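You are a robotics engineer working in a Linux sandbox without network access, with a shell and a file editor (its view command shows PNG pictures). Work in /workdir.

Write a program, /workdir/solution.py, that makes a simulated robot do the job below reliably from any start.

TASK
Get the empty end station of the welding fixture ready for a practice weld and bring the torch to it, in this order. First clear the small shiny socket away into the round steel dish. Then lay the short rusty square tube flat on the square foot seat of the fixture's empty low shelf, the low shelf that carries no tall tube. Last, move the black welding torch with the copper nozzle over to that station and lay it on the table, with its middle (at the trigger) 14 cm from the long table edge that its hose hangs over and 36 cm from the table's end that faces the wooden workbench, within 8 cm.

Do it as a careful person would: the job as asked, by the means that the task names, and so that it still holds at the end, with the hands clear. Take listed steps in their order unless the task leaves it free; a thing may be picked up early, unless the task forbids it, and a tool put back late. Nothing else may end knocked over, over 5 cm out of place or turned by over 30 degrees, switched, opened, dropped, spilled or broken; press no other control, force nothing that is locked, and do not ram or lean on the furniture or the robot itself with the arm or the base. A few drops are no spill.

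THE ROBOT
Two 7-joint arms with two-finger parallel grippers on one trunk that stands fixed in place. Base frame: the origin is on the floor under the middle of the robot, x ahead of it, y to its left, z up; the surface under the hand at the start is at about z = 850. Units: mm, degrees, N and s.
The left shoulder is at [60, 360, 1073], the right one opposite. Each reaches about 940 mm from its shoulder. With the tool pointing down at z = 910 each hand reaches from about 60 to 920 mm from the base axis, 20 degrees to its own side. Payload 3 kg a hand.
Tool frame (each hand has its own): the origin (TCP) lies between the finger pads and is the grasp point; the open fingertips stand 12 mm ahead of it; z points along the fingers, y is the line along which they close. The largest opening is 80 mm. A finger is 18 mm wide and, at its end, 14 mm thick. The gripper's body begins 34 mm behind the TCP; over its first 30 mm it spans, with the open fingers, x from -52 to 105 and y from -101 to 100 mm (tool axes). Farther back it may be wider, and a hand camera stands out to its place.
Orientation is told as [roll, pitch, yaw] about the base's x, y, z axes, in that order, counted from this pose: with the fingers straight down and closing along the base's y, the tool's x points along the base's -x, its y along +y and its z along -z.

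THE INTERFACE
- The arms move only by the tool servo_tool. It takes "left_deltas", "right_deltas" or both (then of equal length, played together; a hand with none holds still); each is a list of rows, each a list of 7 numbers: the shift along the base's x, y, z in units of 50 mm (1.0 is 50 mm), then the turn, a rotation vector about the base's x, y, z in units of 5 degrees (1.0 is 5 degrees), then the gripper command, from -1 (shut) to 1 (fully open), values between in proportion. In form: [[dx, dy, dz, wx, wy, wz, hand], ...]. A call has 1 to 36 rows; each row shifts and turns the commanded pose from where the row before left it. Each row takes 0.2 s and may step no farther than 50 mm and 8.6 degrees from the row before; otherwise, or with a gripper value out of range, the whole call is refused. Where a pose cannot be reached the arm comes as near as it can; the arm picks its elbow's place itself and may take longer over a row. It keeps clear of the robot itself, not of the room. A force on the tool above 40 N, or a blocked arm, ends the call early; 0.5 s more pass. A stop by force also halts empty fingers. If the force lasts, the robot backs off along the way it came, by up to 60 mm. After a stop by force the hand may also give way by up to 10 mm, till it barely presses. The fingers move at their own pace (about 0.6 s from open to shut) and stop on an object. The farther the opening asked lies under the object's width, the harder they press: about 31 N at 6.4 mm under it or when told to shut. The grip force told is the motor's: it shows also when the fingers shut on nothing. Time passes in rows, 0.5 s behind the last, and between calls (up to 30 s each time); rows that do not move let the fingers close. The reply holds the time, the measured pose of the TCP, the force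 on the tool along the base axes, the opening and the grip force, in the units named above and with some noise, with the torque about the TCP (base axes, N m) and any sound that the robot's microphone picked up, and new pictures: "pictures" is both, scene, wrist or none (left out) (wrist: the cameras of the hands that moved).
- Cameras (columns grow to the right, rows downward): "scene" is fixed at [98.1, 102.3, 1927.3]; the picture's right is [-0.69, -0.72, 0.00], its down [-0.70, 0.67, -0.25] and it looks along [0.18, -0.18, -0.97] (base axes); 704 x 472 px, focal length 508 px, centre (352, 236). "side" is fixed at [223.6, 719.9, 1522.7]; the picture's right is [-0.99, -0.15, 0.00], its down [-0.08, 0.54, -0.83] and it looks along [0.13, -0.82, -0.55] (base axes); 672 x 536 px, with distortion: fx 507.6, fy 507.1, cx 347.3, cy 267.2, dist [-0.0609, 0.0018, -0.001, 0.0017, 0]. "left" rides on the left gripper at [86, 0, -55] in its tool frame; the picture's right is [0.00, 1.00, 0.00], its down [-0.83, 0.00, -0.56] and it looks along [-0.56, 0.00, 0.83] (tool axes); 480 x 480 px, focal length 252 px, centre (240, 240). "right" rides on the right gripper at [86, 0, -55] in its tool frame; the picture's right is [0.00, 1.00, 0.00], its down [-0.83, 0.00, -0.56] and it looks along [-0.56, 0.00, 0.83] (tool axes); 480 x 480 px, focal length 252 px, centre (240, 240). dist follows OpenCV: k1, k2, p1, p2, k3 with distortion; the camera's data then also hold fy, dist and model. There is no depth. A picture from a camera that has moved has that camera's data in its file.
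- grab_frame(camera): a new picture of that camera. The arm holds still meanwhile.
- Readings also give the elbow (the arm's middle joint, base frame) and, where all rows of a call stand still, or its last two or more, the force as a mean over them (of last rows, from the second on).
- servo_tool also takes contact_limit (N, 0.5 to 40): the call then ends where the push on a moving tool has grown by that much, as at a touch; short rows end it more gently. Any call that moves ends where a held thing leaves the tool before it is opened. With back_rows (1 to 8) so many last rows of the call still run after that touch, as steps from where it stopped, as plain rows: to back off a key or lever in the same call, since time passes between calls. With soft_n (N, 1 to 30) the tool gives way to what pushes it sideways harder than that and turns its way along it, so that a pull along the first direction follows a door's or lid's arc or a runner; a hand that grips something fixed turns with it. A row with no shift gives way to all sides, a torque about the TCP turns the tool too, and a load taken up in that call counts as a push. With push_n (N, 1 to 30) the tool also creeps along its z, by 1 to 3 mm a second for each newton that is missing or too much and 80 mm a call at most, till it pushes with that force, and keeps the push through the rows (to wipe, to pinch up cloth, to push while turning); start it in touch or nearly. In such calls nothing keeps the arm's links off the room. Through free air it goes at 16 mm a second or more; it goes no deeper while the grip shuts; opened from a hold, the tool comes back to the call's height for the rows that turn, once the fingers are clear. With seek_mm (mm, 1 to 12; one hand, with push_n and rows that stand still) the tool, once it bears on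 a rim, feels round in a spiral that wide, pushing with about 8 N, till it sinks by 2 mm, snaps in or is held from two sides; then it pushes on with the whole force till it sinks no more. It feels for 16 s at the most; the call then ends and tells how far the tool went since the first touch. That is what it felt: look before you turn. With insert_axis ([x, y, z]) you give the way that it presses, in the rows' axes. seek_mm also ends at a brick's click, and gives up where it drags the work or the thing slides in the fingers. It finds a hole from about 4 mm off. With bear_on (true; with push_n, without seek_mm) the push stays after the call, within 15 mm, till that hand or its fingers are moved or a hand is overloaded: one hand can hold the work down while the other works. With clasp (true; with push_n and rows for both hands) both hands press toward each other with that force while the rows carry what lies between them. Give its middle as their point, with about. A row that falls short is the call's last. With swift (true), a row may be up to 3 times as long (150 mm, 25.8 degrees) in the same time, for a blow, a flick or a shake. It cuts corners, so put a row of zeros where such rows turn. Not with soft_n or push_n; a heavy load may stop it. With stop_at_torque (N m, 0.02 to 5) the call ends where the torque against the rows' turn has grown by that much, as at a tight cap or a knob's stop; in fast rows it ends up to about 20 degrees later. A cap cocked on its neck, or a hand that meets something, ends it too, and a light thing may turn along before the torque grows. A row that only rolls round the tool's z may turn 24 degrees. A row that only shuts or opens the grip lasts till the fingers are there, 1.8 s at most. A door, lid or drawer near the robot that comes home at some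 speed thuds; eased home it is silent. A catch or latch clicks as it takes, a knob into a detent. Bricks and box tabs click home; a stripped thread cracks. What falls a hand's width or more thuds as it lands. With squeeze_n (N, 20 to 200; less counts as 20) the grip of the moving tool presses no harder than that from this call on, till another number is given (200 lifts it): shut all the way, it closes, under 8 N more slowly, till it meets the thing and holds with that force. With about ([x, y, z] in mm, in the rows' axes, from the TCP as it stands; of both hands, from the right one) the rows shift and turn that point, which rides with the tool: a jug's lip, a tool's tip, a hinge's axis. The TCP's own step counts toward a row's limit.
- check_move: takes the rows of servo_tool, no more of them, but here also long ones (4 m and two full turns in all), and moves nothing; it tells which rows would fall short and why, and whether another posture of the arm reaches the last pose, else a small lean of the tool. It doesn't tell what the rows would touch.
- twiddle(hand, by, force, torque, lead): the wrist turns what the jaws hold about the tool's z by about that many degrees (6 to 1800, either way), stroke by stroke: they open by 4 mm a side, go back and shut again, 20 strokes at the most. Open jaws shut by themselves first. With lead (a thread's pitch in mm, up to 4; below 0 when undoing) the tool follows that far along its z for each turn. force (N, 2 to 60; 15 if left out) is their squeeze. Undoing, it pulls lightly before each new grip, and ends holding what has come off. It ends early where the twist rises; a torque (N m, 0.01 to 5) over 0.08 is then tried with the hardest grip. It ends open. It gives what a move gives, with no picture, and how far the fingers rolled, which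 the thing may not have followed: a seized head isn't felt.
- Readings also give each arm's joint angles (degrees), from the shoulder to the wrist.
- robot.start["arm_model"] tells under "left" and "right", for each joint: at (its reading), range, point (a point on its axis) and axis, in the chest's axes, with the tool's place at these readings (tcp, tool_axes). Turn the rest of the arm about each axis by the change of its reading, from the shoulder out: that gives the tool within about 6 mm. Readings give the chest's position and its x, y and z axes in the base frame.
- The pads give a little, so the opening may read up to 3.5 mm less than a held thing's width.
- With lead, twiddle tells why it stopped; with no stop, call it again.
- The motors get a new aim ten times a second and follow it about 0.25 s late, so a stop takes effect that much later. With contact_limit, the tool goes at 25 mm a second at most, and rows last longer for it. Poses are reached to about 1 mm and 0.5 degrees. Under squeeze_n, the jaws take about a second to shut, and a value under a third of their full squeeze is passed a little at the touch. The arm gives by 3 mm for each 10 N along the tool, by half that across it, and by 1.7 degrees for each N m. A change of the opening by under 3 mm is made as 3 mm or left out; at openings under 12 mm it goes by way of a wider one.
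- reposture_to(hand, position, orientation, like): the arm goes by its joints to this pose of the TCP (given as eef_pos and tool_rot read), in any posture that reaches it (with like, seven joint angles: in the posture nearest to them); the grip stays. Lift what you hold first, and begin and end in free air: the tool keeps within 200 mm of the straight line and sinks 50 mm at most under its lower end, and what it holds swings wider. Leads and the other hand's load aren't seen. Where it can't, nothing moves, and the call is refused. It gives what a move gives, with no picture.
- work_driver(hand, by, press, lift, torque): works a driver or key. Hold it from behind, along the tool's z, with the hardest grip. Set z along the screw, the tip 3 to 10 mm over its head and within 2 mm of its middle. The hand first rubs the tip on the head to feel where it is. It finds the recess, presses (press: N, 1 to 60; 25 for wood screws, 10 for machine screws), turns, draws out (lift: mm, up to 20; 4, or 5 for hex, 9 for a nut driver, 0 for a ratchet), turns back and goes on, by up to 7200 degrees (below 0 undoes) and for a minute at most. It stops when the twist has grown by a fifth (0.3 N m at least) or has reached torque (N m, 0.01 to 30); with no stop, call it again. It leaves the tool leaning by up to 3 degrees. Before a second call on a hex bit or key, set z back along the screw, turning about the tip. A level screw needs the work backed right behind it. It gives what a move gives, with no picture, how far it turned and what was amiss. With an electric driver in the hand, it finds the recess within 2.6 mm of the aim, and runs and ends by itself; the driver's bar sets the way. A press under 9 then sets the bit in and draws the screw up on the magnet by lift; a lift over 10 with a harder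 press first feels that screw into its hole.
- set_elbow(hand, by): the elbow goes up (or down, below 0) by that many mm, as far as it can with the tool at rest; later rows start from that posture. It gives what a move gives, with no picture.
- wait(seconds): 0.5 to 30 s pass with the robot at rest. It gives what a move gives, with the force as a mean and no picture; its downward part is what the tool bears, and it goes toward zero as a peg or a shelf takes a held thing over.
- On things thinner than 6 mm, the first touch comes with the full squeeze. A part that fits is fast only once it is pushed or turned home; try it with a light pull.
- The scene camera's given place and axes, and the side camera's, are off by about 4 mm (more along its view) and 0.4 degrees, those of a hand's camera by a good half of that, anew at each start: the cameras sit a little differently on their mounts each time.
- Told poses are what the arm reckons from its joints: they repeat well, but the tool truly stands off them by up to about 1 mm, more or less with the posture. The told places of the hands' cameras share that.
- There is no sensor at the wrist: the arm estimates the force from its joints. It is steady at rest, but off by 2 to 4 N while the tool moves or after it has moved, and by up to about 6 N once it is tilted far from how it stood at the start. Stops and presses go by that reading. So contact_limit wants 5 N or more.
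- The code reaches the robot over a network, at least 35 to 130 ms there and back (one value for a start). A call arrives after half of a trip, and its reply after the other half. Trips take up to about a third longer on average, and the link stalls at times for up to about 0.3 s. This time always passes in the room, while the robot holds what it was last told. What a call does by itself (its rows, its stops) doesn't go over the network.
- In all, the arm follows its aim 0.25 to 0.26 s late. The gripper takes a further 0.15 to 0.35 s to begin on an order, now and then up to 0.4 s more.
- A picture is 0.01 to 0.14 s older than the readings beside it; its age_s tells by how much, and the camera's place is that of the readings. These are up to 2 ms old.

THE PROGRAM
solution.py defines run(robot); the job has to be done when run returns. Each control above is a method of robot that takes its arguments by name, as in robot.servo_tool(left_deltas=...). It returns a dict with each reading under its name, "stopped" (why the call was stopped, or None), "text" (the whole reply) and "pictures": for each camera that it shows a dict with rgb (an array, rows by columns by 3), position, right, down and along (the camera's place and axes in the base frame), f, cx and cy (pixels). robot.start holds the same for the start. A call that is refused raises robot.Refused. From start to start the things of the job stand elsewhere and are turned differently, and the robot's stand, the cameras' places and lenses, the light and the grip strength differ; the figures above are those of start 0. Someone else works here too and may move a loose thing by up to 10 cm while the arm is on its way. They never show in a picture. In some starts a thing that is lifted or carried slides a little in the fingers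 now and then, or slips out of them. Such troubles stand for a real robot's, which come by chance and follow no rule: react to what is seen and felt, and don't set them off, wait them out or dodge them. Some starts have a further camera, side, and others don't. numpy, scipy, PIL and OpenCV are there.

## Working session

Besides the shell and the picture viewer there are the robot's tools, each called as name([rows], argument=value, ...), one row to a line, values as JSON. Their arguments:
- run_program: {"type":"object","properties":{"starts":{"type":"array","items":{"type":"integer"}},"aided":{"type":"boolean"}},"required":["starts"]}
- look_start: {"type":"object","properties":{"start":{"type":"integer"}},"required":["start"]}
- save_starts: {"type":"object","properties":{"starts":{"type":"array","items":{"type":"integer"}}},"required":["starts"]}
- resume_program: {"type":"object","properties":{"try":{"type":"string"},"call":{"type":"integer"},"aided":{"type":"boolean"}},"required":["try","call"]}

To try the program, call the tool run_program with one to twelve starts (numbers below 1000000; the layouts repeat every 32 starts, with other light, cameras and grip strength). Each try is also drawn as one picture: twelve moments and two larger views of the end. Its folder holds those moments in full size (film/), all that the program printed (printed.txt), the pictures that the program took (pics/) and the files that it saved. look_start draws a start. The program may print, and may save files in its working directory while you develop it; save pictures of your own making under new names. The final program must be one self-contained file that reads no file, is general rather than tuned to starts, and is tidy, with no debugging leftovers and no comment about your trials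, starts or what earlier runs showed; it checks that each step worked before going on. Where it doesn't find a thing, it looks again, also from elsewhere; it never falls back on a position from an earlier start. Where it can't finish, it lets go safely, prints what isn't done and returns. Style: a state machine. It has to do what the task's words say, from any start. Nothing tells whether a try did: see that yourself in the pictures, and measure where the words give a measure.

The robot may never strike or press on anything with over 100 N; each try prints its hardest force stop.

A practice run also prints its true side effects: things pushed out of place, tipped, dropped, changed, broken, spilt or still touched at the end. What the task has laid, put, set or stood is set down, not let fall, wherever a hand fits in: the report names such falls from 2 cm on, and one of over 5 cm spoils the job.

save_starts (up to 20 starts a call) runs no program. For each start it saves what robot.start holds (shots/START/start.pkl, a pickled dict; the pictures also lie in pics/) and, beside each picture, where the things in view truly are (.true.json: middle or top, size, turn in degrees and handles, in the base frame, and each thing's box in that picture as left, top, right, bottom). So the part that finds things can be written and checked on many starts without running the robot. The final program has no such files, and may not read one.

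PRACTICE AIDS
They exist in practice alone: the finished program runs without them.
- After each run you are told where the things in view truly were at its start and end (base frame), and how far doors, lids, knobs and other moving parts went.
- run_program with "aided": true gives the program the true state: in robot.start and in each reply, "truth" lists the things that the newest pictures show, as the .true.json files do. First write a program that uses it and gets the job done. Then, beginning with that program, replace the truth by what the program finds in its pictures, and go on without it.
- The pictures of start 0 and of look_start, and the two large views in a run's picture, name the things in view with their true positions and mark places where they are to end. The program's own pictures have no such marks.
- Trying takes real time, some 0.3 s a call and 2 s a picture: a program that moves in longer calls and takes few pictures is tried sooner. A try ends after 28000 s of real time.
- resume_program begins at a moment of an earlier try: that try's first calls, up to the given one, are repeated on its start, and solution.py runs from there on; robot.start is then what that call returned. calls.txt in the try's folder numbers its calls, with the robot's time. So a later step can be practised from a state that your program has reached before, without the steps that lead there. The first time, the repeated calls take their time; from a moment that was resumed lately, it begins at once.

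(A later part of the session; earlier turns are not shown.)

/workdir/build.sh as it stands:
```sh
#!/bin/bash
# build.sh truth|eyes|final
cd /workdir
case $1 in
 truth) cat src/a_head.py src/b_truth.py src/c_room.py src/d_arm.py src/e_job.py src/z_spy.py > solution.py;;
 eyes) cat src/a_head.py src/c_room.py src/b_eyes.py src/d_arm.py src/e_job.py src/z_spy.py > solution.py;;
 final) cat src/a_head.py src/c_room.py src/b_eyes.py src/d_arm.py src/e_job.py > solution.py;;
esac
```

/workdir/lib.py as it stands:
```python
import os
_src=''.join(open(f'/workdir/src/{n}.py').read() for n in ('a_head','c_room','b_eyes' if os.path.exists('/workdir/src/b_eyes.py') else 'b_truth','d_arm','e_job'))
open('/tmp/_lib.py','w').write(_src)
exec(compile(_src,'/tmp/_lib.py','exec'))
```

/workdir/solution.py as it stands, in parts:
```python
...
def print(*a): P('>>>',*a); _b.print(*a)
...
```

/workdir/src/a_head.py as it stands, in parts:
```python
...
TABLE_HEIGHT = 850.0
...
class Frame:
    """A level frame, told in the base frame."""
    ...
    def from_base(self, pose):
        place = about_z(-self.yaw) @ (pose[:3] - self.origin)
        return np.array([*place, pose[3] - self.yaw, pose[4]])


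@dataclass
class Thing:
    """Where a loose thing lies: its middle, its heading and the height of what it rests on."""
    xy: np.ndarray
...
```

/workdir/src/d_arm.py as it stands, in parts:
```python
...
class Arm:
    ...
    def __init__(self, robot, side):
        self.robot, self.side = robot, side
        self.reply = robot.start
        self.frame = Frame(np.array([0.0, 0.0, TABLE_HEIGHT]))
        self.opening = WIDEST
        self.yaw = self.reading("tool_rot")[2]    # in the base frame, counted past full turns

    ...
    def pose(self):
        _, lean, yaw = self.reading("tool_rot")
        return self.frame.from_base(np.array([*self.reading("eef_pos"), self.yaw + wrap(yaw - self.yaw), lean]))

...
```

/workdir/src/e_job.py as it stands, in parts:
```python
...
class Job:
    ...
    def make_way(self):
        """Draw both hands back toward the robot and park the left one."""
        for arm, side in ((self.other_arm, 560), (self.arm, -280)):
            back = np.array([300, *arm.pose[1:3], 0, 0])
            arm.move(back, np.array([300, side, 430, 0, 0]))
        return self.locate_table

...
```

```bash
cd /workdir && cat src/z_spy.py; cat data.py; head -40 runs/020_start96/log.txt; ls runs/020_start96 runs/020_start96/pics | head -60
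```

```text
# ======================= dev only: logging
import pickle, time as _time, builtins as _b, traceback as _tb
TRUTH={}; CORNER=[np.zeros(3)]; LOG=open('log.txt','w'); SHOTS=[]; TAG=['']
def P(*a): _b.print(*a,file=LOG,flush=True)
def print(*a): P('>>>',*a); _b.print(*a)
def _short(k): return {'socket':'so','steel parts dish':'di','rusty tube end':'tu','welding torch':'to'}.get(k)
class Spy:
    def __init__(s,r):
        s.r=r; s.start=r.start; s.Refused=r.Refused; s.n=0; s.note(r.start)
    def note(s,rep):
        for t in sorted(rep.get('truth',[]),key=lambda t:t['name']!='left foot seat'):
            if t['name']=='left foot seat': CORNER[0]=np.array(t['top'])-[396,232,195]
            o=TRUTH.get(t['name'])
            if _short(t['name']) and (o is None or np.abs(np.subtract(o['centre'],t['centre'])).max()>1.5 or abs(wrap(o['yaw']-t['yaw']))>2): P('      truth',_short(t['name']),(np.array(t['centre'])-CORNER[0]).tolist(),t['yaw'],t['tilt'])
            TRUTH[t['name']]=t
    def __getattr__(s,k):
        def f(**kw):
            rep=getattr(s.r,k)(**kw); s.note(rep); s.n+=1
            if k in('servo_tool','set_elbow'):
                h='left' if 'left_deltas' in kw else 'right'
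                P('  ',s.n,rep['time_s'],h[0],(rep[h+'_eef_pos']-CORNER[0]).round(1).tolist(),rep[h+'_tool_rot'],'w',rep[h+'_gripper_width'],'F',rep[h+'_ft_force'],'q',[round(v) for v in rep[h+'_joint angles']],rep['stopped'] or '',[l for l in rep['text'].split('\n') if 'sound' in l or 'hear' in l or 'thud' in l] or '')
            if k=='check_move' and 'every row' not in rep['text']: P('   check',rep['text'])
            if k=='grab_frame':
                p=rep['pictures'][kw['camera']]; P('   pic',len(SHOTS))
                SHOTS.append(dict(pic={a:b for a,b in p.items() if a!='rgb'},tag=TAG[0],truth={n:dict(t) for n,t in TRUTH.items()},seen=[t['name'] for t in rep.get('truth',[])],reply={a:b for a,b in rep.items() if a not in('pictures','truth')},n=s.n,last=s.last))
                SHOTS[-1]['pic']['png']=cv2.imencode('.png',p['rgb'])[1]
            if 'right_eef_pos' in rep: s.last={a:b for a,b in rep.items() if a.startswith('right')}
            return rep
        return f
for _n in 'make_way locate_table locate_seat calibrate survey pick_socket pick_tube pick_torch place_socket place_tube place_torch shift_tube recover give_up finish miss'.split():
    def _w(f):
        def g(self):
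            TAG[0]=f.__name__; t=_time.process_time(); P('STATE',f.__name__)
            try: return f(self)
            finally: P('   cpu',round(_time.process_time()-t,1),{k:(np.round(v.xy,1).tolist(),round(float(v.heading),1),round(float(v.base)),round(float(v.score),2),v.lying) for k,v in self.room.things.items()} if self.room else '')
        g.__name__=f.__name__; return g
    if hasattr(Job,_n): setattr(Job,_n,_w(getattr(Job,_n)))
def _logged(f):
    def g(*a,**k):
        t=f(*a,**k); P('    ',f.__name__,len(a[0]),t and ((np.round(t.xy,1).tolist(),round(float(t.heading),1),t.base,'%.2f'%t.score) if isinstance(t,Thing) else t)); return t
    g.__name__=f.__name__; return g
for _n in 'find_corner find_seat find_dish find_torch find_tube find_standing_socket find_lying_socket'.split(): globals()[_n]=_logged(globals()[_n])
def run(robot):
    job=Job(Spy(robot))
    try: job.run()
    except Exception: P(_tb.format_exc()); raise
    finally:
        P('frame',job.arm.frame,'seat',job.room.seat if job.room else None,'mount',job.eyes.mount.round(2)); pickle.dump((job.eyes.mount,job.arm.frame.origin,job.arm.frame.yaw),open('cal.pkl','wb'))
        pickle.dump(SHOTS,open('shots.pkl','wb'))
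from dev import *
from lib import *
import lib,glob,os,time
RUNS=[os.path.basename(os.path.dirname(f)) for f in sorted(glob.glob('/workdir/runs/*/shots.pkl'))]
RUNS=[r for r in RUNS if r>='007' or r=='006_start0']
class FakeArm:
    def __init__(s,frame): s.frame=frame
def mkview(s,frame,mount=np.zeros(6)): return View(s['pic'],s['last']['right_gripper_width']).located(frame,mount)
BASE=Frame(np.array([0,0,850.]))
NAMES={'socket':'socket','dish':'steel parts dish','tube':'rusty tube end','torch':'welding torch'}
def getrun(r):
    S=shots(r); c=corner(S); f=f'/tmp/cal_{r}.pkl'
    if not os.path.exists(f):
        e=Eyes(FakeArm(Frame(c.copy()))); e.calibrate([mkview(s,e.arm.frame) for s in S if s['tag']=='calibrate'])
        pickle.dump((e.mount,e.arm.frame.origin,e.arm.frame.yaw),open(f,'wb'))
    m,o,y=pickle.load(open(f,'rb')); fr=Frame(o,y)
    groups=[]
    for i,s in enumerate(S):
        s['i']=i; s['view']=mkview(s,fr,m); s['T']={}
        for n,tn in NAMES.items():
            t=s['truth'][tn]; p=np.array(t['centre'])-c
            if n=='torch': h=t['yaw']-125.6; th=Thing(p[:2]-turn(h)@[36.8,30.7],h)
            else: th=Thing(p[:2],t['yaw'],t['foot_top_z'][0]-850,0,t['tilt']>45)
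            th.tilt=t['tilt']; s['T'][n]=th
        if groups and groups[-1][-1]['tag']==s['tag']: groups[-1].append(s)
        else: groups.append([s])
    return S,groups
      truth so [44.0, 214.0, 14.0] 19.0 0
      truth di [100.0, 92.0, 21.0] 24.0 0
      truth tu [113.0, 304.0, 13.0] 51.0 0
      truth to [100.0, 480.0, 18.0] 77.0 89
STATE make_way
   1 2.2 l [49.8, 454.8, 421.0] [0.0, 0.0, 0.1] w 80.0 F [0.9, -0.6, -1.1] q [27, -37, 13, 123, 8, 93, 38]  
   2 6.6 l [50.2, 910.2, 429.7] [-0.1, 0.0, 0.0] w 80.0 F [0.6, 0.5, 0.3] q [19, -55, -31, 124, -26, 105, -7]  
   3 8.4 r [49.6, 113.6, 378.7] [0.0, 0.0, 0.1] w 80.0 F [1.3, -0.4, 1.0] q [13, -53, 8, 139, 6, 94, 19]  
   4 9.8 r [50.1, 69.9, 429.5] [0.0, 0.1, 0.1] w 80.0 F [0.1, -0.1, 1.0] q [12, -52, 3, 131, 3, 101, 14]  
   cpu 0.0 
STATE locate_table
   pic 0
   6 11.8 r [80.6, 190.3, 430.3] [-0.1, 0.1, 0.1] w 80.0 F [-0.3, -0.6, 1.2] q [13, -39, 15, 123, 9, 96, 26]  
   pic 1
     find_corner 2 Frame(origin=array([ 244.71561711, -350.31106395,  850.        ]), yaw=np.float64(-0.20000000000010587))
   cpu 0.3 
STATE locate_seat
   8 14.1 r [101.7, 329.8, 425.6] [0.0, -0.4, -0.5] w 80.0 F [0.9, -1.1, 0.7] q [13, -22, 28, 109, 10, 91, 40]  
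   pic 2
   10 16.6 r [190.8, 178.4, 364.6] [0.3, 0.2, -0.4] w 80.0 F [-0.6, -0.1, 0.8] q [8, -25, 14, 122, 6, 82, 21]  
   pic 3
     find_seat 2 ([395.2, 236.1], 0.0, 0.0, '0.43')
   cpu 0.3 {}
STATE calibrate
   12 19.2 r [194.4, 129.3, 214.8] [0.0, 15.0, -0.1] w 80.0 F [0.6, 0.1, 1.2] q [6, -15, 11, 134, 7, 76, 14]  
   pic 4
   14 21.7 r [174.9, 328.5, 214.4] [-0.1, 14.9, -0.1] w 80.0 F [-0.3, -0.9, 1.2] q [16, -2, 24, 120, 10, 74, 35]  
   pic 5
   16 26.5 r [145.7, 397.7, 225.0] [0.1, 15.1, 89.9] w 80.0 F [0.2, 0.5, 0.8] q [23, 4, 32, 111, -11, 78, -32]  
   pic 6
   18 31.4 r [150.9, 299.0, 250.2] [-0.1, 10.0, 179.6] w 80.0 F [1.4, 0.3, 0.0] q [29, -21, 14, 138, -2, 55, -136]  
   pic 7
   20 33.6 r [256.9, 285.0, 273.5] [0.2, 38.0, -179.9] w 80.0 F [0.2, -1.1, -0.1] q [15, -17, 20, 139, -33, 30, -119]  
   pic 8
   22 35.3 r [257.0, 204.4, 274.0] [-0.5, 38.0, 179.7] w 80.0 F [1.1, -0.9, 1.3] q [15, -25, 12, 148, -28, 24, -131]  
   pic 9
     find_seat 2 ([396.8, 233.5], 0.0, 0.0, '0.40')
   cpu 1.5 {}
STATE survey
   24 39.2 r [64.9, 270.8, 220.2] [0.3, 10.1, 179.5] w 80.0 F [0.9, -1.4, 0.0] q [37, -34, 14, 153, 0, 54, -131]  
runs/020_start96:
cal.pkl
calls.txt
film
film.png
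log.txt
pics
printed.txt
shots.pkl
solution.py

runs/020_start96/pics:
000_left.json
000_left.png
000_right.json
000_right.png
000_scene.json
000_scene.png
000_side.json
000_side.png
006_right.json
006_right.png
009_right.json
009_right.png
011_right.json
011_right.png
013_right.json
013_right.png
016_right.json
016_right.png
018_right.json
018_right.png
021_right.json
021_right.png
023_right.json
023_right.png
026_right.json
026_right.png
028_right.json
028_right.png
036_right.json
036_right.png
039_right.json
039_right.png
041_right.json
041_right.png
043_right.json
043_right.png
046_right.json
046_right.png
048_right.json
048_right.png
054_right.json
054_right.png
056_right.json
056_right.png
059_right.json
059_right.png
068_right.json
068_right.png
```

```bash
cd /workdir && cut -c1-170 runs/020_start96/log.txt | sed -n 40,135p
```

```text
   24 39.2 r [64.9, 270.8, 220.2] [0.3, 10.1, 179.5] w 80.0 F [0.9, -1.4, 0.0] q [37, -34, 14, 153, 0, 54, -131]  
   25 40.6 r [64.5, 271.2, 220.5] [0.3, 10.1, 179.5] w 80.0 F [0.8, -1.3, 0.4] q [37, -34, 14, 153, 0, 54, -131]  
   26 41.5 r [64.5, 271.1, 220.5] [0.3, 10.1, 179.5] w 80.0 F [0.7, -1.3, 0.4] q [37, -34, 14, 153, 0, 54, -131]  
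   27 46.1 r [139.6, 271.0, 219.3] [0.0, 10.3, 90.0] w 80.0 F [0.2, -0.2, 1.4] q [15, -18, 27, 135, 0, 68, -50]  
   28 50.8 r [213.3, 270.3, 219.0] [0.0, 11.1, 0.1] w 80.0 F [-0.3, -0.6, 0.2] q [4, -5, 28, 122, 8, 72, 28]  
   pic 10
   30 53.1 r [212.8, 429.9, 218.8] [0.0, 11.1, 0.1] w 80.0 F [-0.4, -1.6, 0.1] q [12, 16, 37, 100, -1, 74, 49]  
   pic 11
   32 54.9 r [123.8, 430.5, 218.9] [0.1, 11.0, 0.2] w 80.0 F [0.3, -0.9, 1.2] q [12, 4, 40, 114, 7, 70, 50]  
   pic 12
   34 57.2 r [124.2, 268.7, 219.0] [0.1, 11.0, 0.2] w 80.0 F [0.9, -0.2, -0.5] q [8, -19, 29, 135, 16, 72, 28]  
   pic 13
   36 59.5 r [123.2, 110.5, 218.8] [-0.2, 11.0, -0.4] w 80.0 F [-1.0, -0.2, 0.5] q [3, -32, 15, 148, 11, 75, 11]  
   pic 14
   38 61.3 r [213.8, 109.7, 218.9] [-0.2, 11.1, 0.2] w 80.0 F [-0.9, -0.4, -0.4] q [0, -16, 15, 134, 7, 73, 11]  
   pic 15
     find_dish 6 ([100.7, 91.7], 0.0, 0.0, '0.43')
     find_torch 6 ([53.0, 489.2], -48.8, 0.0, '0.91')
     find_tube 6 ([113.1, 304.4], 52.0, 0.0, '0.46')
     find_standing_socket 6 ([59.9, 40.9], 0.0, 14.0, '0.09')
     find_lying_socket 6 ([148.1, 145.3], 140.0, 14.0, '0.09')
     find_standing_socket 6 ([43.8, 214.1], 0.0, 0.0, '0.46')
   cpu 5.7 {'dish': ([100.7, 91.7], 0.0, 0, 0.43, False), 'torch': ([53.0, 489.2], -48.8, 0, 0.91, False), 'tube': ([113.1, 304.4], 52.0, 0, 0.46, False), 'socket': ([43.
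   41 68.5 r [213.6, 109.7, 219.1] [-0.2, 11.1, 0.2] w 56.1 F [-0.8, -0.6, -0.7] q [0, -16, 15, 134, 7, 73, 11]  
   42 73.9 r [78.6, 264.3, 105.8] [0.3, 29.7, 90.0] w 56.1 F [1.4, -1.3, 1.0] q [21, -5, 32, 140, -16, 69, -29]  
   pic 16
   44 75.5 r [8.7, 264.3, 104.6] [-0.1, 30.2, 90.4] w 56.1 F [0.3, 0.4, 0.4] q [26, -12, 36, 147, -9, 69, -26]  
   pic 17
     find_standing_socket 2 ([43.4, 214.0], 0.0, 0.0, '0.43')
      truth so [111.0, 187.0, 14.0] 22.0 0
   47 77.2 r [42.6, 238.1, 60.4] [0.1, 30.2, 89.9] w 56.1 F [-0.7, 1.1, 1.0] q [22, -6, 33, 150, -16, 62, -25]  
   pic 18
     find_standing_socket 1 ([25.5, 219.3], 0.0, 0.0, '0.12')
>>> survey: the socket does not show where it was seen
STATE recover
   50 78.4 r [42.6, 237.9, 66.2] [0.1, 30.2, 89.9] w 56.1 F [0.8, 0.5, -0.7] q [22, -7, 33, 150, -15, 62, -26]  
   cpu 0.0 {'dish': ([100.7, 91.7], 0.0, 0, 0.43, False), 'torch': ([53.0, 489.2], -48.8, 0, 0.91, False), 'tube': ([113.1, 304.4], 52.0, 0, 0.46, False), 'socket': ([43.
STATE survey
   51 81.0 r [140.0, 345.1, 220.5] [-0.3, 10.0, 90.1] w 56.1 F [-0.5, -1.1, 0.1] q [21, -7, 28, 125, -4, 69, -40]  
   52 83.0 r [140.0, 344.9, 220.3] [-0.3, 10.0, 90.1] w 80.0 F [-0.5, -1.1, 0.1] q [21, -7, 28, 125, -4, 69, -40]  
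   53 83.9 r [140.0, 344.9, 220.4] [-0.3, 10.0, 90.1] w 80.0 F [-0.6, -1.1, 0.1] q [21, -7, 28, 125, -4, 69, -40]  
   54 88.7 r [213.3, 270.1, 218.6] [0.3, 10.7, 0.2] w 80.0 F [0.7, 0.8, 0.4] q [11, -5, 21, 122, 8, 71, 29]  
   pic 19
   56 91.1 r [213.3, 430.2, 218.4] [-0.1, 11.3, 0.1] w 80.0 F [-1.1, -1.1, 0.1] q [20, 15, 28, 100, 2, 74, 47]  
   pic 20
   58 92.8 r [122.6, 429.9, 219.8] [0.1, 10.7, 0.1] w 80.0 F [0.7, 0.4, 0.0] q [22, 3, 30, 115, 8, 70, 49]  
   pic 21
   60 95.2 r [124.4, 269.6, 218.6] [0.0, 11.2, -0.4] w 80.0 F [0.2, 0.2, 0.0] q [13, -18, 24, 135, 14, 71, 30]  
   pic 22
   62 97.5 r [123.9, 109.6, 218.8] [-0.2, 10.8, 0.2] w 80.0 F [1.2, -0.1, -0.6] q [7, -32, 10, 148, 9, 74, 13]  
   pic 23
   64 99.3 r [214.0, 109.6, 218.9] [0.0, 11.1, 0.3] w 80.0 F [-0.3, 0.2, 0.0] q [5, -16, 10, 134, 6, 72, 12]  
   pic 24
     find_dish 6 ([100.6, 91.7], 0.0, 0.0, '0.43')
     find_torch 6 ([52.7, 489.2], -48.8, 0.0, '0.92')
     find_tube 6 ([113.4, 304.1], 52.0, 0.0, '0.47')
     find_standing_socket 6 ([59.7, 40.8], 0.0, 14.0, '0.09')
     find_lying_socket 6 ([148.2, 145.2], 140.0, 14.0, '0.09')
     find_standing_socket 6 ([110.6, 187.4], 0.0, 0.0, '0.51')
   cpu 4.3 {'dish': ([100.6, 91.7], 0.0, 0, 0.43, False), 'torch': ([52.7, 489.2], -48.8, 0, 0.92, False), 'tube': ([113.4, 304.1], 52.0, 0, 0.47, False), 'socket': ([110
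STATE pick_socket
   67 105.4 r [213.7, 109.8, 218.9] [0.1, 11.1, 0.3] w 56.1 F [-0.3, 0.0, 0.0] q [5, -16, 10, 134, 6, 72, 12]  
   68 110.6 r [145.1, 187.1, 218.6] [-0.1, 0.0, 89.9] w 56.1 F [-0.5, -1.8, -0.1] q [25, -28, 5, 147, 3, 61, -62]  
   69 112.4 r [145.5, 187.5, 105.5] [0.0, 0.0, 89.9] w 56.1 F [0.1, -0.6, 1.4] q [25, -17, 6, 156, 3, 41, -61]  
   pic 25
   71 114.0 r [75.2, 186.5, 105.4] [-0.1, 0.0, 90.3] w 56.1 F [1.0, -1.9, 0.6] q [29, -29, 9, 166, 6, 42, -58]  
   pic 26
     find_standing_socket 2 ([110.4, 188.2], 0.0, 0.0, '0.46')
   74 115.7 r [110.3, 188.2, 60.2] [0.2, 0.1, 90.3] w 56.1 F [-0.8, -0.6, 1.3] q [26, -15, 8, 163, 4, 32, -60]  
   pic 27
     find_standing_socket 1 ([110.4, 188.2], 0.0, 0.0, '0.44')
   76 117.7 r [110.1, 188.2, 60.2] [0.2, 0.1, 90.3] w 45.9 F [-0.7, -0.6, 1.1] q [26, -15, 8, 163, 4, 32, -60]  
   77 120.3 r [110.1, 188.4, 18.3] [0.1, 0.0, 89.8] w 45.9 F [0.2, -1.5, 1.9] q [26, -7, 8, 164, 2, 23, -58]  
      truth so [111.0, 185.0, 14.0] 30.0 1
   78 122.1 r [110.2, 188.5, 18.2] [0.1, 0.1, 89.8] w 16.4 F [-0.1, -1.7, 2.0] q [26, -7, 8, 164, 2, 23, -58]  
      truth so [110.0, 185.0, 56.0] 31.0 1
   79 123.9 r [109.7, 187.6, 59.8] [0.0, 0.0, 90.3] w 16.4 F [0.3, -1.3, -0.8] q [26, -15, 8, 163, 4, 32, -60]  
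   cpu 0.5 {'dish': ([100.6, 91.7], 0.0, 0, 0.43, False), 'torch': ([52.7, 489.2], -48.8, 0, 0.92, False), 'tube': ([113.4, 304.1], 52.0, 0, 0.47, False)}
STATE place_socket
      truth so [111.0, 185.0, 85.0] 31.0 1
   81 125.3 r [110.3, 188.0, 89.7] [0.0, 0.0, 90.3] w 16.4 F [0.7, -1.6, -1.6] q [27, -20, 7, 162, 4, 38, -60]  
      truth so [119.0, 98.0, 85.0] -30.0 1
   82 128.7 r [120.8, 99.1, 89.4] [-0.2, -0.2, 29.8] w 16.4 F [1.0, -0.1, -0.1] q [10, -26, 10, 167, 7, 39, -16]  
      truth so [118.0, 97.0, 82.0] -29.0 1
   83 129.7 r [120.7, 98.9, 86.1] [0.1, 0.2, 30.2] w 16.4 F [0.1, -0.2, 0.1] q [10, -26, 10, 167, 7, 39, -16]  
   pic 28
     find_dish 1 ([97.3, 93.2], 0.0, 0.0, '0.35')
      truth so [119.0, 97.0, 54.0] -29.0 1
   85 131.5 r [121.8, 98.5, 58.5] [-0.2, -0.2, 30.2] w 16.4 F [-0.8, -1.0, 0.6] q [10, -20, 11, 168, 7, 32, -16]  
      truth so [119.0, 97.0, 28.0] -29.0 1
   86 133.7 r [121.0, 98.4, 32.2] [-0.2, -0.3, 30.2] w 16.4 F [-0.2, -1.0, 2.3] q [10, -15, 11, 169, 6, 26, -15] stopped in row 8 (right hand): the force on the tool chan
   87 135.3 r [121.0, 98.4, 32.2] [0.1, 0.2, 30.2] w 41.5 F [0.3, -0.5, 0.7] q [10, -15, 11, 169, 6, 26, -16]  
   88 136.9 r [121.7, 98.1, 74.6] [0.0, -0.1, 29.8] w 41.5 F [-0.5, -0.2, 0.1] q [10, -24, 10, 168, 7, 36, -16]  
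   cpu 0.3 {'dish': ([97.3, 93.2], 0.0, 0, 0.35, False), 'torch': ([52.7, 489.2], -48.8, 0, 0.92, False), 'tube': ([113.4, 304.1], 52.0, 0, 0.47, False)}
STATE survey
   89 139.9 r [204.3, 307.6, 219.9] [-0.2, 9.9, 29.7] w 41.5 F [0.6, -1.4, -0.5] q [16, -1, 22, 118, 2, 73, 8]  
```

```bash
cd /workdir && for r in 020_start99 020_start102; do echo == $r; grep -E "STATE|socket|truth so|>>>" runs/$r/log.txt | grep -v cpu | cut -c1-140; done
```

```text
== 020_start99
      truth so [213.0, 336.0, 14.0] 28.0 0
STATE make_way
STATE locate_table
STATE locate_seat
STATE calibrate
STATE survey
     find_standing_socket 6 ([104.2, 11.1], 0.0, 14.0, '0.08')
     find_lying_socket 6 ([196.3, 39.5], 50.0, 14.0, '0.09')
     find_standing_socket 6 ([212.8, 336.3], 0.0, 0.0, '0.46')
     find_standing_socket 2 ([213.2, 336.3], 0.0, 0.0, '0.47')
     find_standing_socket 1 ([213.3, 336.3], 0.0, 0.0, '0.42')
      truth so [189.0, 329.0, 56.0] 26.0 0
      truth so [189.0, 329.0, 246.0] 26.0 0
      truth so [193.0, 239.0, 246.0] -41.0 28
      truth so [199.0, 149.0, 248.0] -102.0 56
      truth so [199.0, 148.0, 118.0] -103.0 56
      truth so [199.0, 149.0, 48.0] -102.0 56
      truth so [176.0, 141.0, 14.0] 80.0 180
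STATE survey
     find_standing_socket 6 ([105.3, 10.2], 0.0, 14.0, '0.08')
     find_lying_socket 6 ([196.4, 40.1], 50.0, 14.0, '0.09')
     find_standing_socket 6 ([175.6, 141.0], 0.0, 0.0, '0.37')
STATE pick_socket
     find_standing_socket 2 ([175.2, 142.0], 0.0, 0.0, '0.11')
>>> pick_socket: the socket does not show where it was seen
STATE recover
STATE survey
     find_standing_socket 6 ([105.0, 10.3], 0.0, 14.0, '0.08')
     find_lying_socket 6 ([195.0, 37.8], 50.0, 14.0, '0.09')
     find_standing_socket 6 ([175.6, 141.0], 0.0, 0.0, '0.37')
STATE pick_socket
     find_standing_socket 2 ([175.5, 141.8], 0.0, 0.0, '0.10')
     find_standing_socket 1 ([181.4, 154.6], 0.0, 0.0, '0.03')
      truth so [180.0, 156.0, 56.0] 80.0 180
STATE place_socket
      truth so [105.0, 156.0, 56.0] 80.0 180
      truth so [106.0, 156.0, 86.0] 80.0 180
      truth so [106.0, 55.0, 85.0] 95.0 180
      truth so [107.0, 55.0, 82.0] 95.0 180
      truth so [148.0, 54.0, 82.0] 95.0 179
      truth so [148.0, 56.0, 55.0] 95.0 180
      truth so [148.0, 55.0, 28.0] 95.0 180
STATE survey
     find_standing_socket 6 ([147.9, 55.3], 0.0, 14.0, '0.23')
STATE finish
>>> Done.
== 020_start102
      truth so [26.0, 194.0, 14.0] -87.0 0
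STATE make_way
STATE locate_table
STATE locate_seat
STATE calibrate
STATE survey
     find_standing_socket 6 ([64.5, 30.3], 0.0, 14.0, '0.09')
     find_lying_socket 6 ([164.2, 124.0], 140.0, 14.0, '0.10')
     find_standing_socket 6 ([25.6, 194.6], 0.0, 0.0, '0.33')
     find_standing_socket 2 ([25.1, 194.5], 0.0, 0.0, '0.47')
     find_standing_socket 1 ([25.2, 195.0], 0.0, 0.0, '0.31')
      truth so [37.0, 216.0, 55.0] -87.0 0
      truth so [166.0, 163.0, 118.0] -71.0 56
      truth so [166.0, 162.0, 47.0] -70.0 56
      truth so [127.0, 185.0, 8.0] 106.0 90
STATE survey
     find_standing_socket 6 ([65.4, 29.1], 0.0, 14.0, '0.09')
     find_lying_socket 6 ([163.2, 124.8], 140.0, 14.0, '0.10')
     find_standing_socket 6 ([27.2, 560.2], 0.0, 0.0, '0.14')
     find_lying_socket 6 ([126.6, 185.8], 10.0, 0.0, '0.32')
STATE pick_socket
     find_lying_socket 2 ([127.7, 183.8], 10.0, 0.0, '0.35')
     find_lying_socket 1 ([127.0, 184.1], 10.0, 0.0, '0.31')
      truth so [141.0, 190.0, 8.0] 93.0 90
>>> pick_socket: the move was stopped (stopped in row 6 (right hand): the held thing left the tool; the commanded pose is now the measured o
STATE recover
STATE survey
     find_standing_socket 6 ([64.4, 29.9], 0.0, 14.0, '0.09')
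     find_lying_socket 6 ([165.9, 124.6], 160.0, 14.0, '0.10')
     find_standing_socket 6 ([27.1, 559.9], 0.0, 0.0, '0.13')
     find_lying_socket 6 ([142.6, 190.1], 0.0, 0.0, '0.34')
STATE pick_socket
     find_lying_socket 2 ([141.4, 189.6], 0.0, 0.0, '0.37')
     find_lying_socket 1 ([141.6, 190.3], 0.0, 0.0, '0.40')
      truth so [141.0, 187.0, 9.0] 77.0 90
      truth so [140.0, 186.0, 50.0] 77.0 90
STATE place_socket
      truth so [140.0, 187.0, 78.0] 77.0 90
      truth so [110.0, 63.0, 77.0] 65.0 90
      truth so [110.0, 63.0, 50.0] 65.0 90
      truth so [110.0, 62.0, 22.0] 64.0 90
STATE survey
     find_standing_socket 6 ([65.3, 29.0], 0.0, 14.0, '0.09')
     find_lying_socket 6 ([110.1, 63.0], 160.0, 14.0, '0.27')
STATE finish
>>> Done.
```

```bash
cd /workdir && python - <<'EOF'
s=open('src/a_head.py').read()
s=s.replace('''        return np.array([*place, pose[3] - self.yaw, pose[4]])

''','''        return np.array([*place, pose[3] - self.yaw, pose[4]])


LEVEL_BASE = Frame(np.array([0.0, 0.0, TABLE_HEIGHT]))    # the base frame, raised to the table's top

''')
open('src/a_head.py','w').write(s)
s=open('src/d_arm.py').read()
s=s.replace("self.frame = Frame(np.array([0.0, 0.0, TABLE_HEIGHT]))","self.frame = LEVEL_BASE")
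open('src/d_arm.py','w').write(s)
s=open('src/e_job.py').read()
s=s.replace('''((self.other_arm, 560), (self.arm, -280)):
''','''((self.other_arm, 560), (self.arm, -280)):
            arm.frame = LEVEL_BASE
''')
open('src/e_job.py','w').write(s)
EOF
./build.sh final
cat > tidy.py <<'EOF'
import ast,re,collections
src=open('/workdir/solution.py').read(); t=ast.parse(src)
print('lines',src.count('\n'),'max',max(map(len,src.split('\n'))))
words=collections.Counter(re.findall(r'[A-Za-z_]\w*',src))
names=set()
for n in ast.walk(t):
    if isinstance(n,(ast.FunctionDef,ast.ClassDef)): names.add(n.name)
    if isinstance(n,ast.Name) and isinstance(n.ctx,ast.Store): names.add(n.id)
    if isinstance(n,ast.alias): names.add((n.asname or n.name).split('.')[-1])
    if isinstance(n,ast.arg): names.add(n.arg)
print('unused',[n for n in names if words[n]<2])
print('suspect',re.findall(r'open\(|pickle|truth|debug|TODO',src))
print('blank runs',len(re.findall(r'\n{4,}',src)))
EOF
python tidy.py; md5sum solution.py; grep -n -B4 -A5 "^LEVEL_BASE" solution.py; cat res.py
```

```text
lines 1283 max 120
unused []
suspect []
blank runs 0
bd02a61b184a799bd5ab8a57d0c6789a  solution.py
113-        place = about_z(-self.yaw) @ (pose[:3] - self.origin)
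114-        return np.array([*place, pose[3] - self.yaw, pose[4]])
115-
116-
117:LEVEL_BASE = Frame(np.array([0.0, 0.0, TABLE_HEIGHT]))    # the base frame, raised to the table's top
118-
119-
120-@dataclass
121-class Thing:
122-    """Where a loose thing lies: its middle, its heading and the height of what it rests on."""
# verdict of aided runs from the logged truth
import sys,glob,re,numpy as np
for d in sorted(glob.glob(f'/workdir/runs/{sys.argv[1]}_start*')):
    L=open(d+'/log.txt').read(); T={}
    for m in re.finditer(r'truth (\w\w) \[(.*?)\] (\S+) (\S+)',L): T.setdefault(m[1],[]).append([*map(float,m[2].split(',')),float(m[3]),float(m[4])])
    so,di,tu,to=(np.array(T[k][-1]) for k in ('so','di','tu','to'))
    st=re.findall(r'STATE (\w+)',L)[5:]
    F=[np.linalg.norm([float(x) for x in m.split(',')]) for m in re.findall(r' F \[(.*?)\]',L)]
    print(d[-14:].split('/')[-1],'so',(so[:2]-di[:2]),so[2],so[4],'di',di[:2]-T['di'][0][:2],'tu',tu-[396,232,208,0,0],'to',to[:2]-[140,360],to[3:],'F',round(max(F)),' '.join(s[:2]+s.split('_')[1][:2] if '_' in s else s[:3] for s in st))
```

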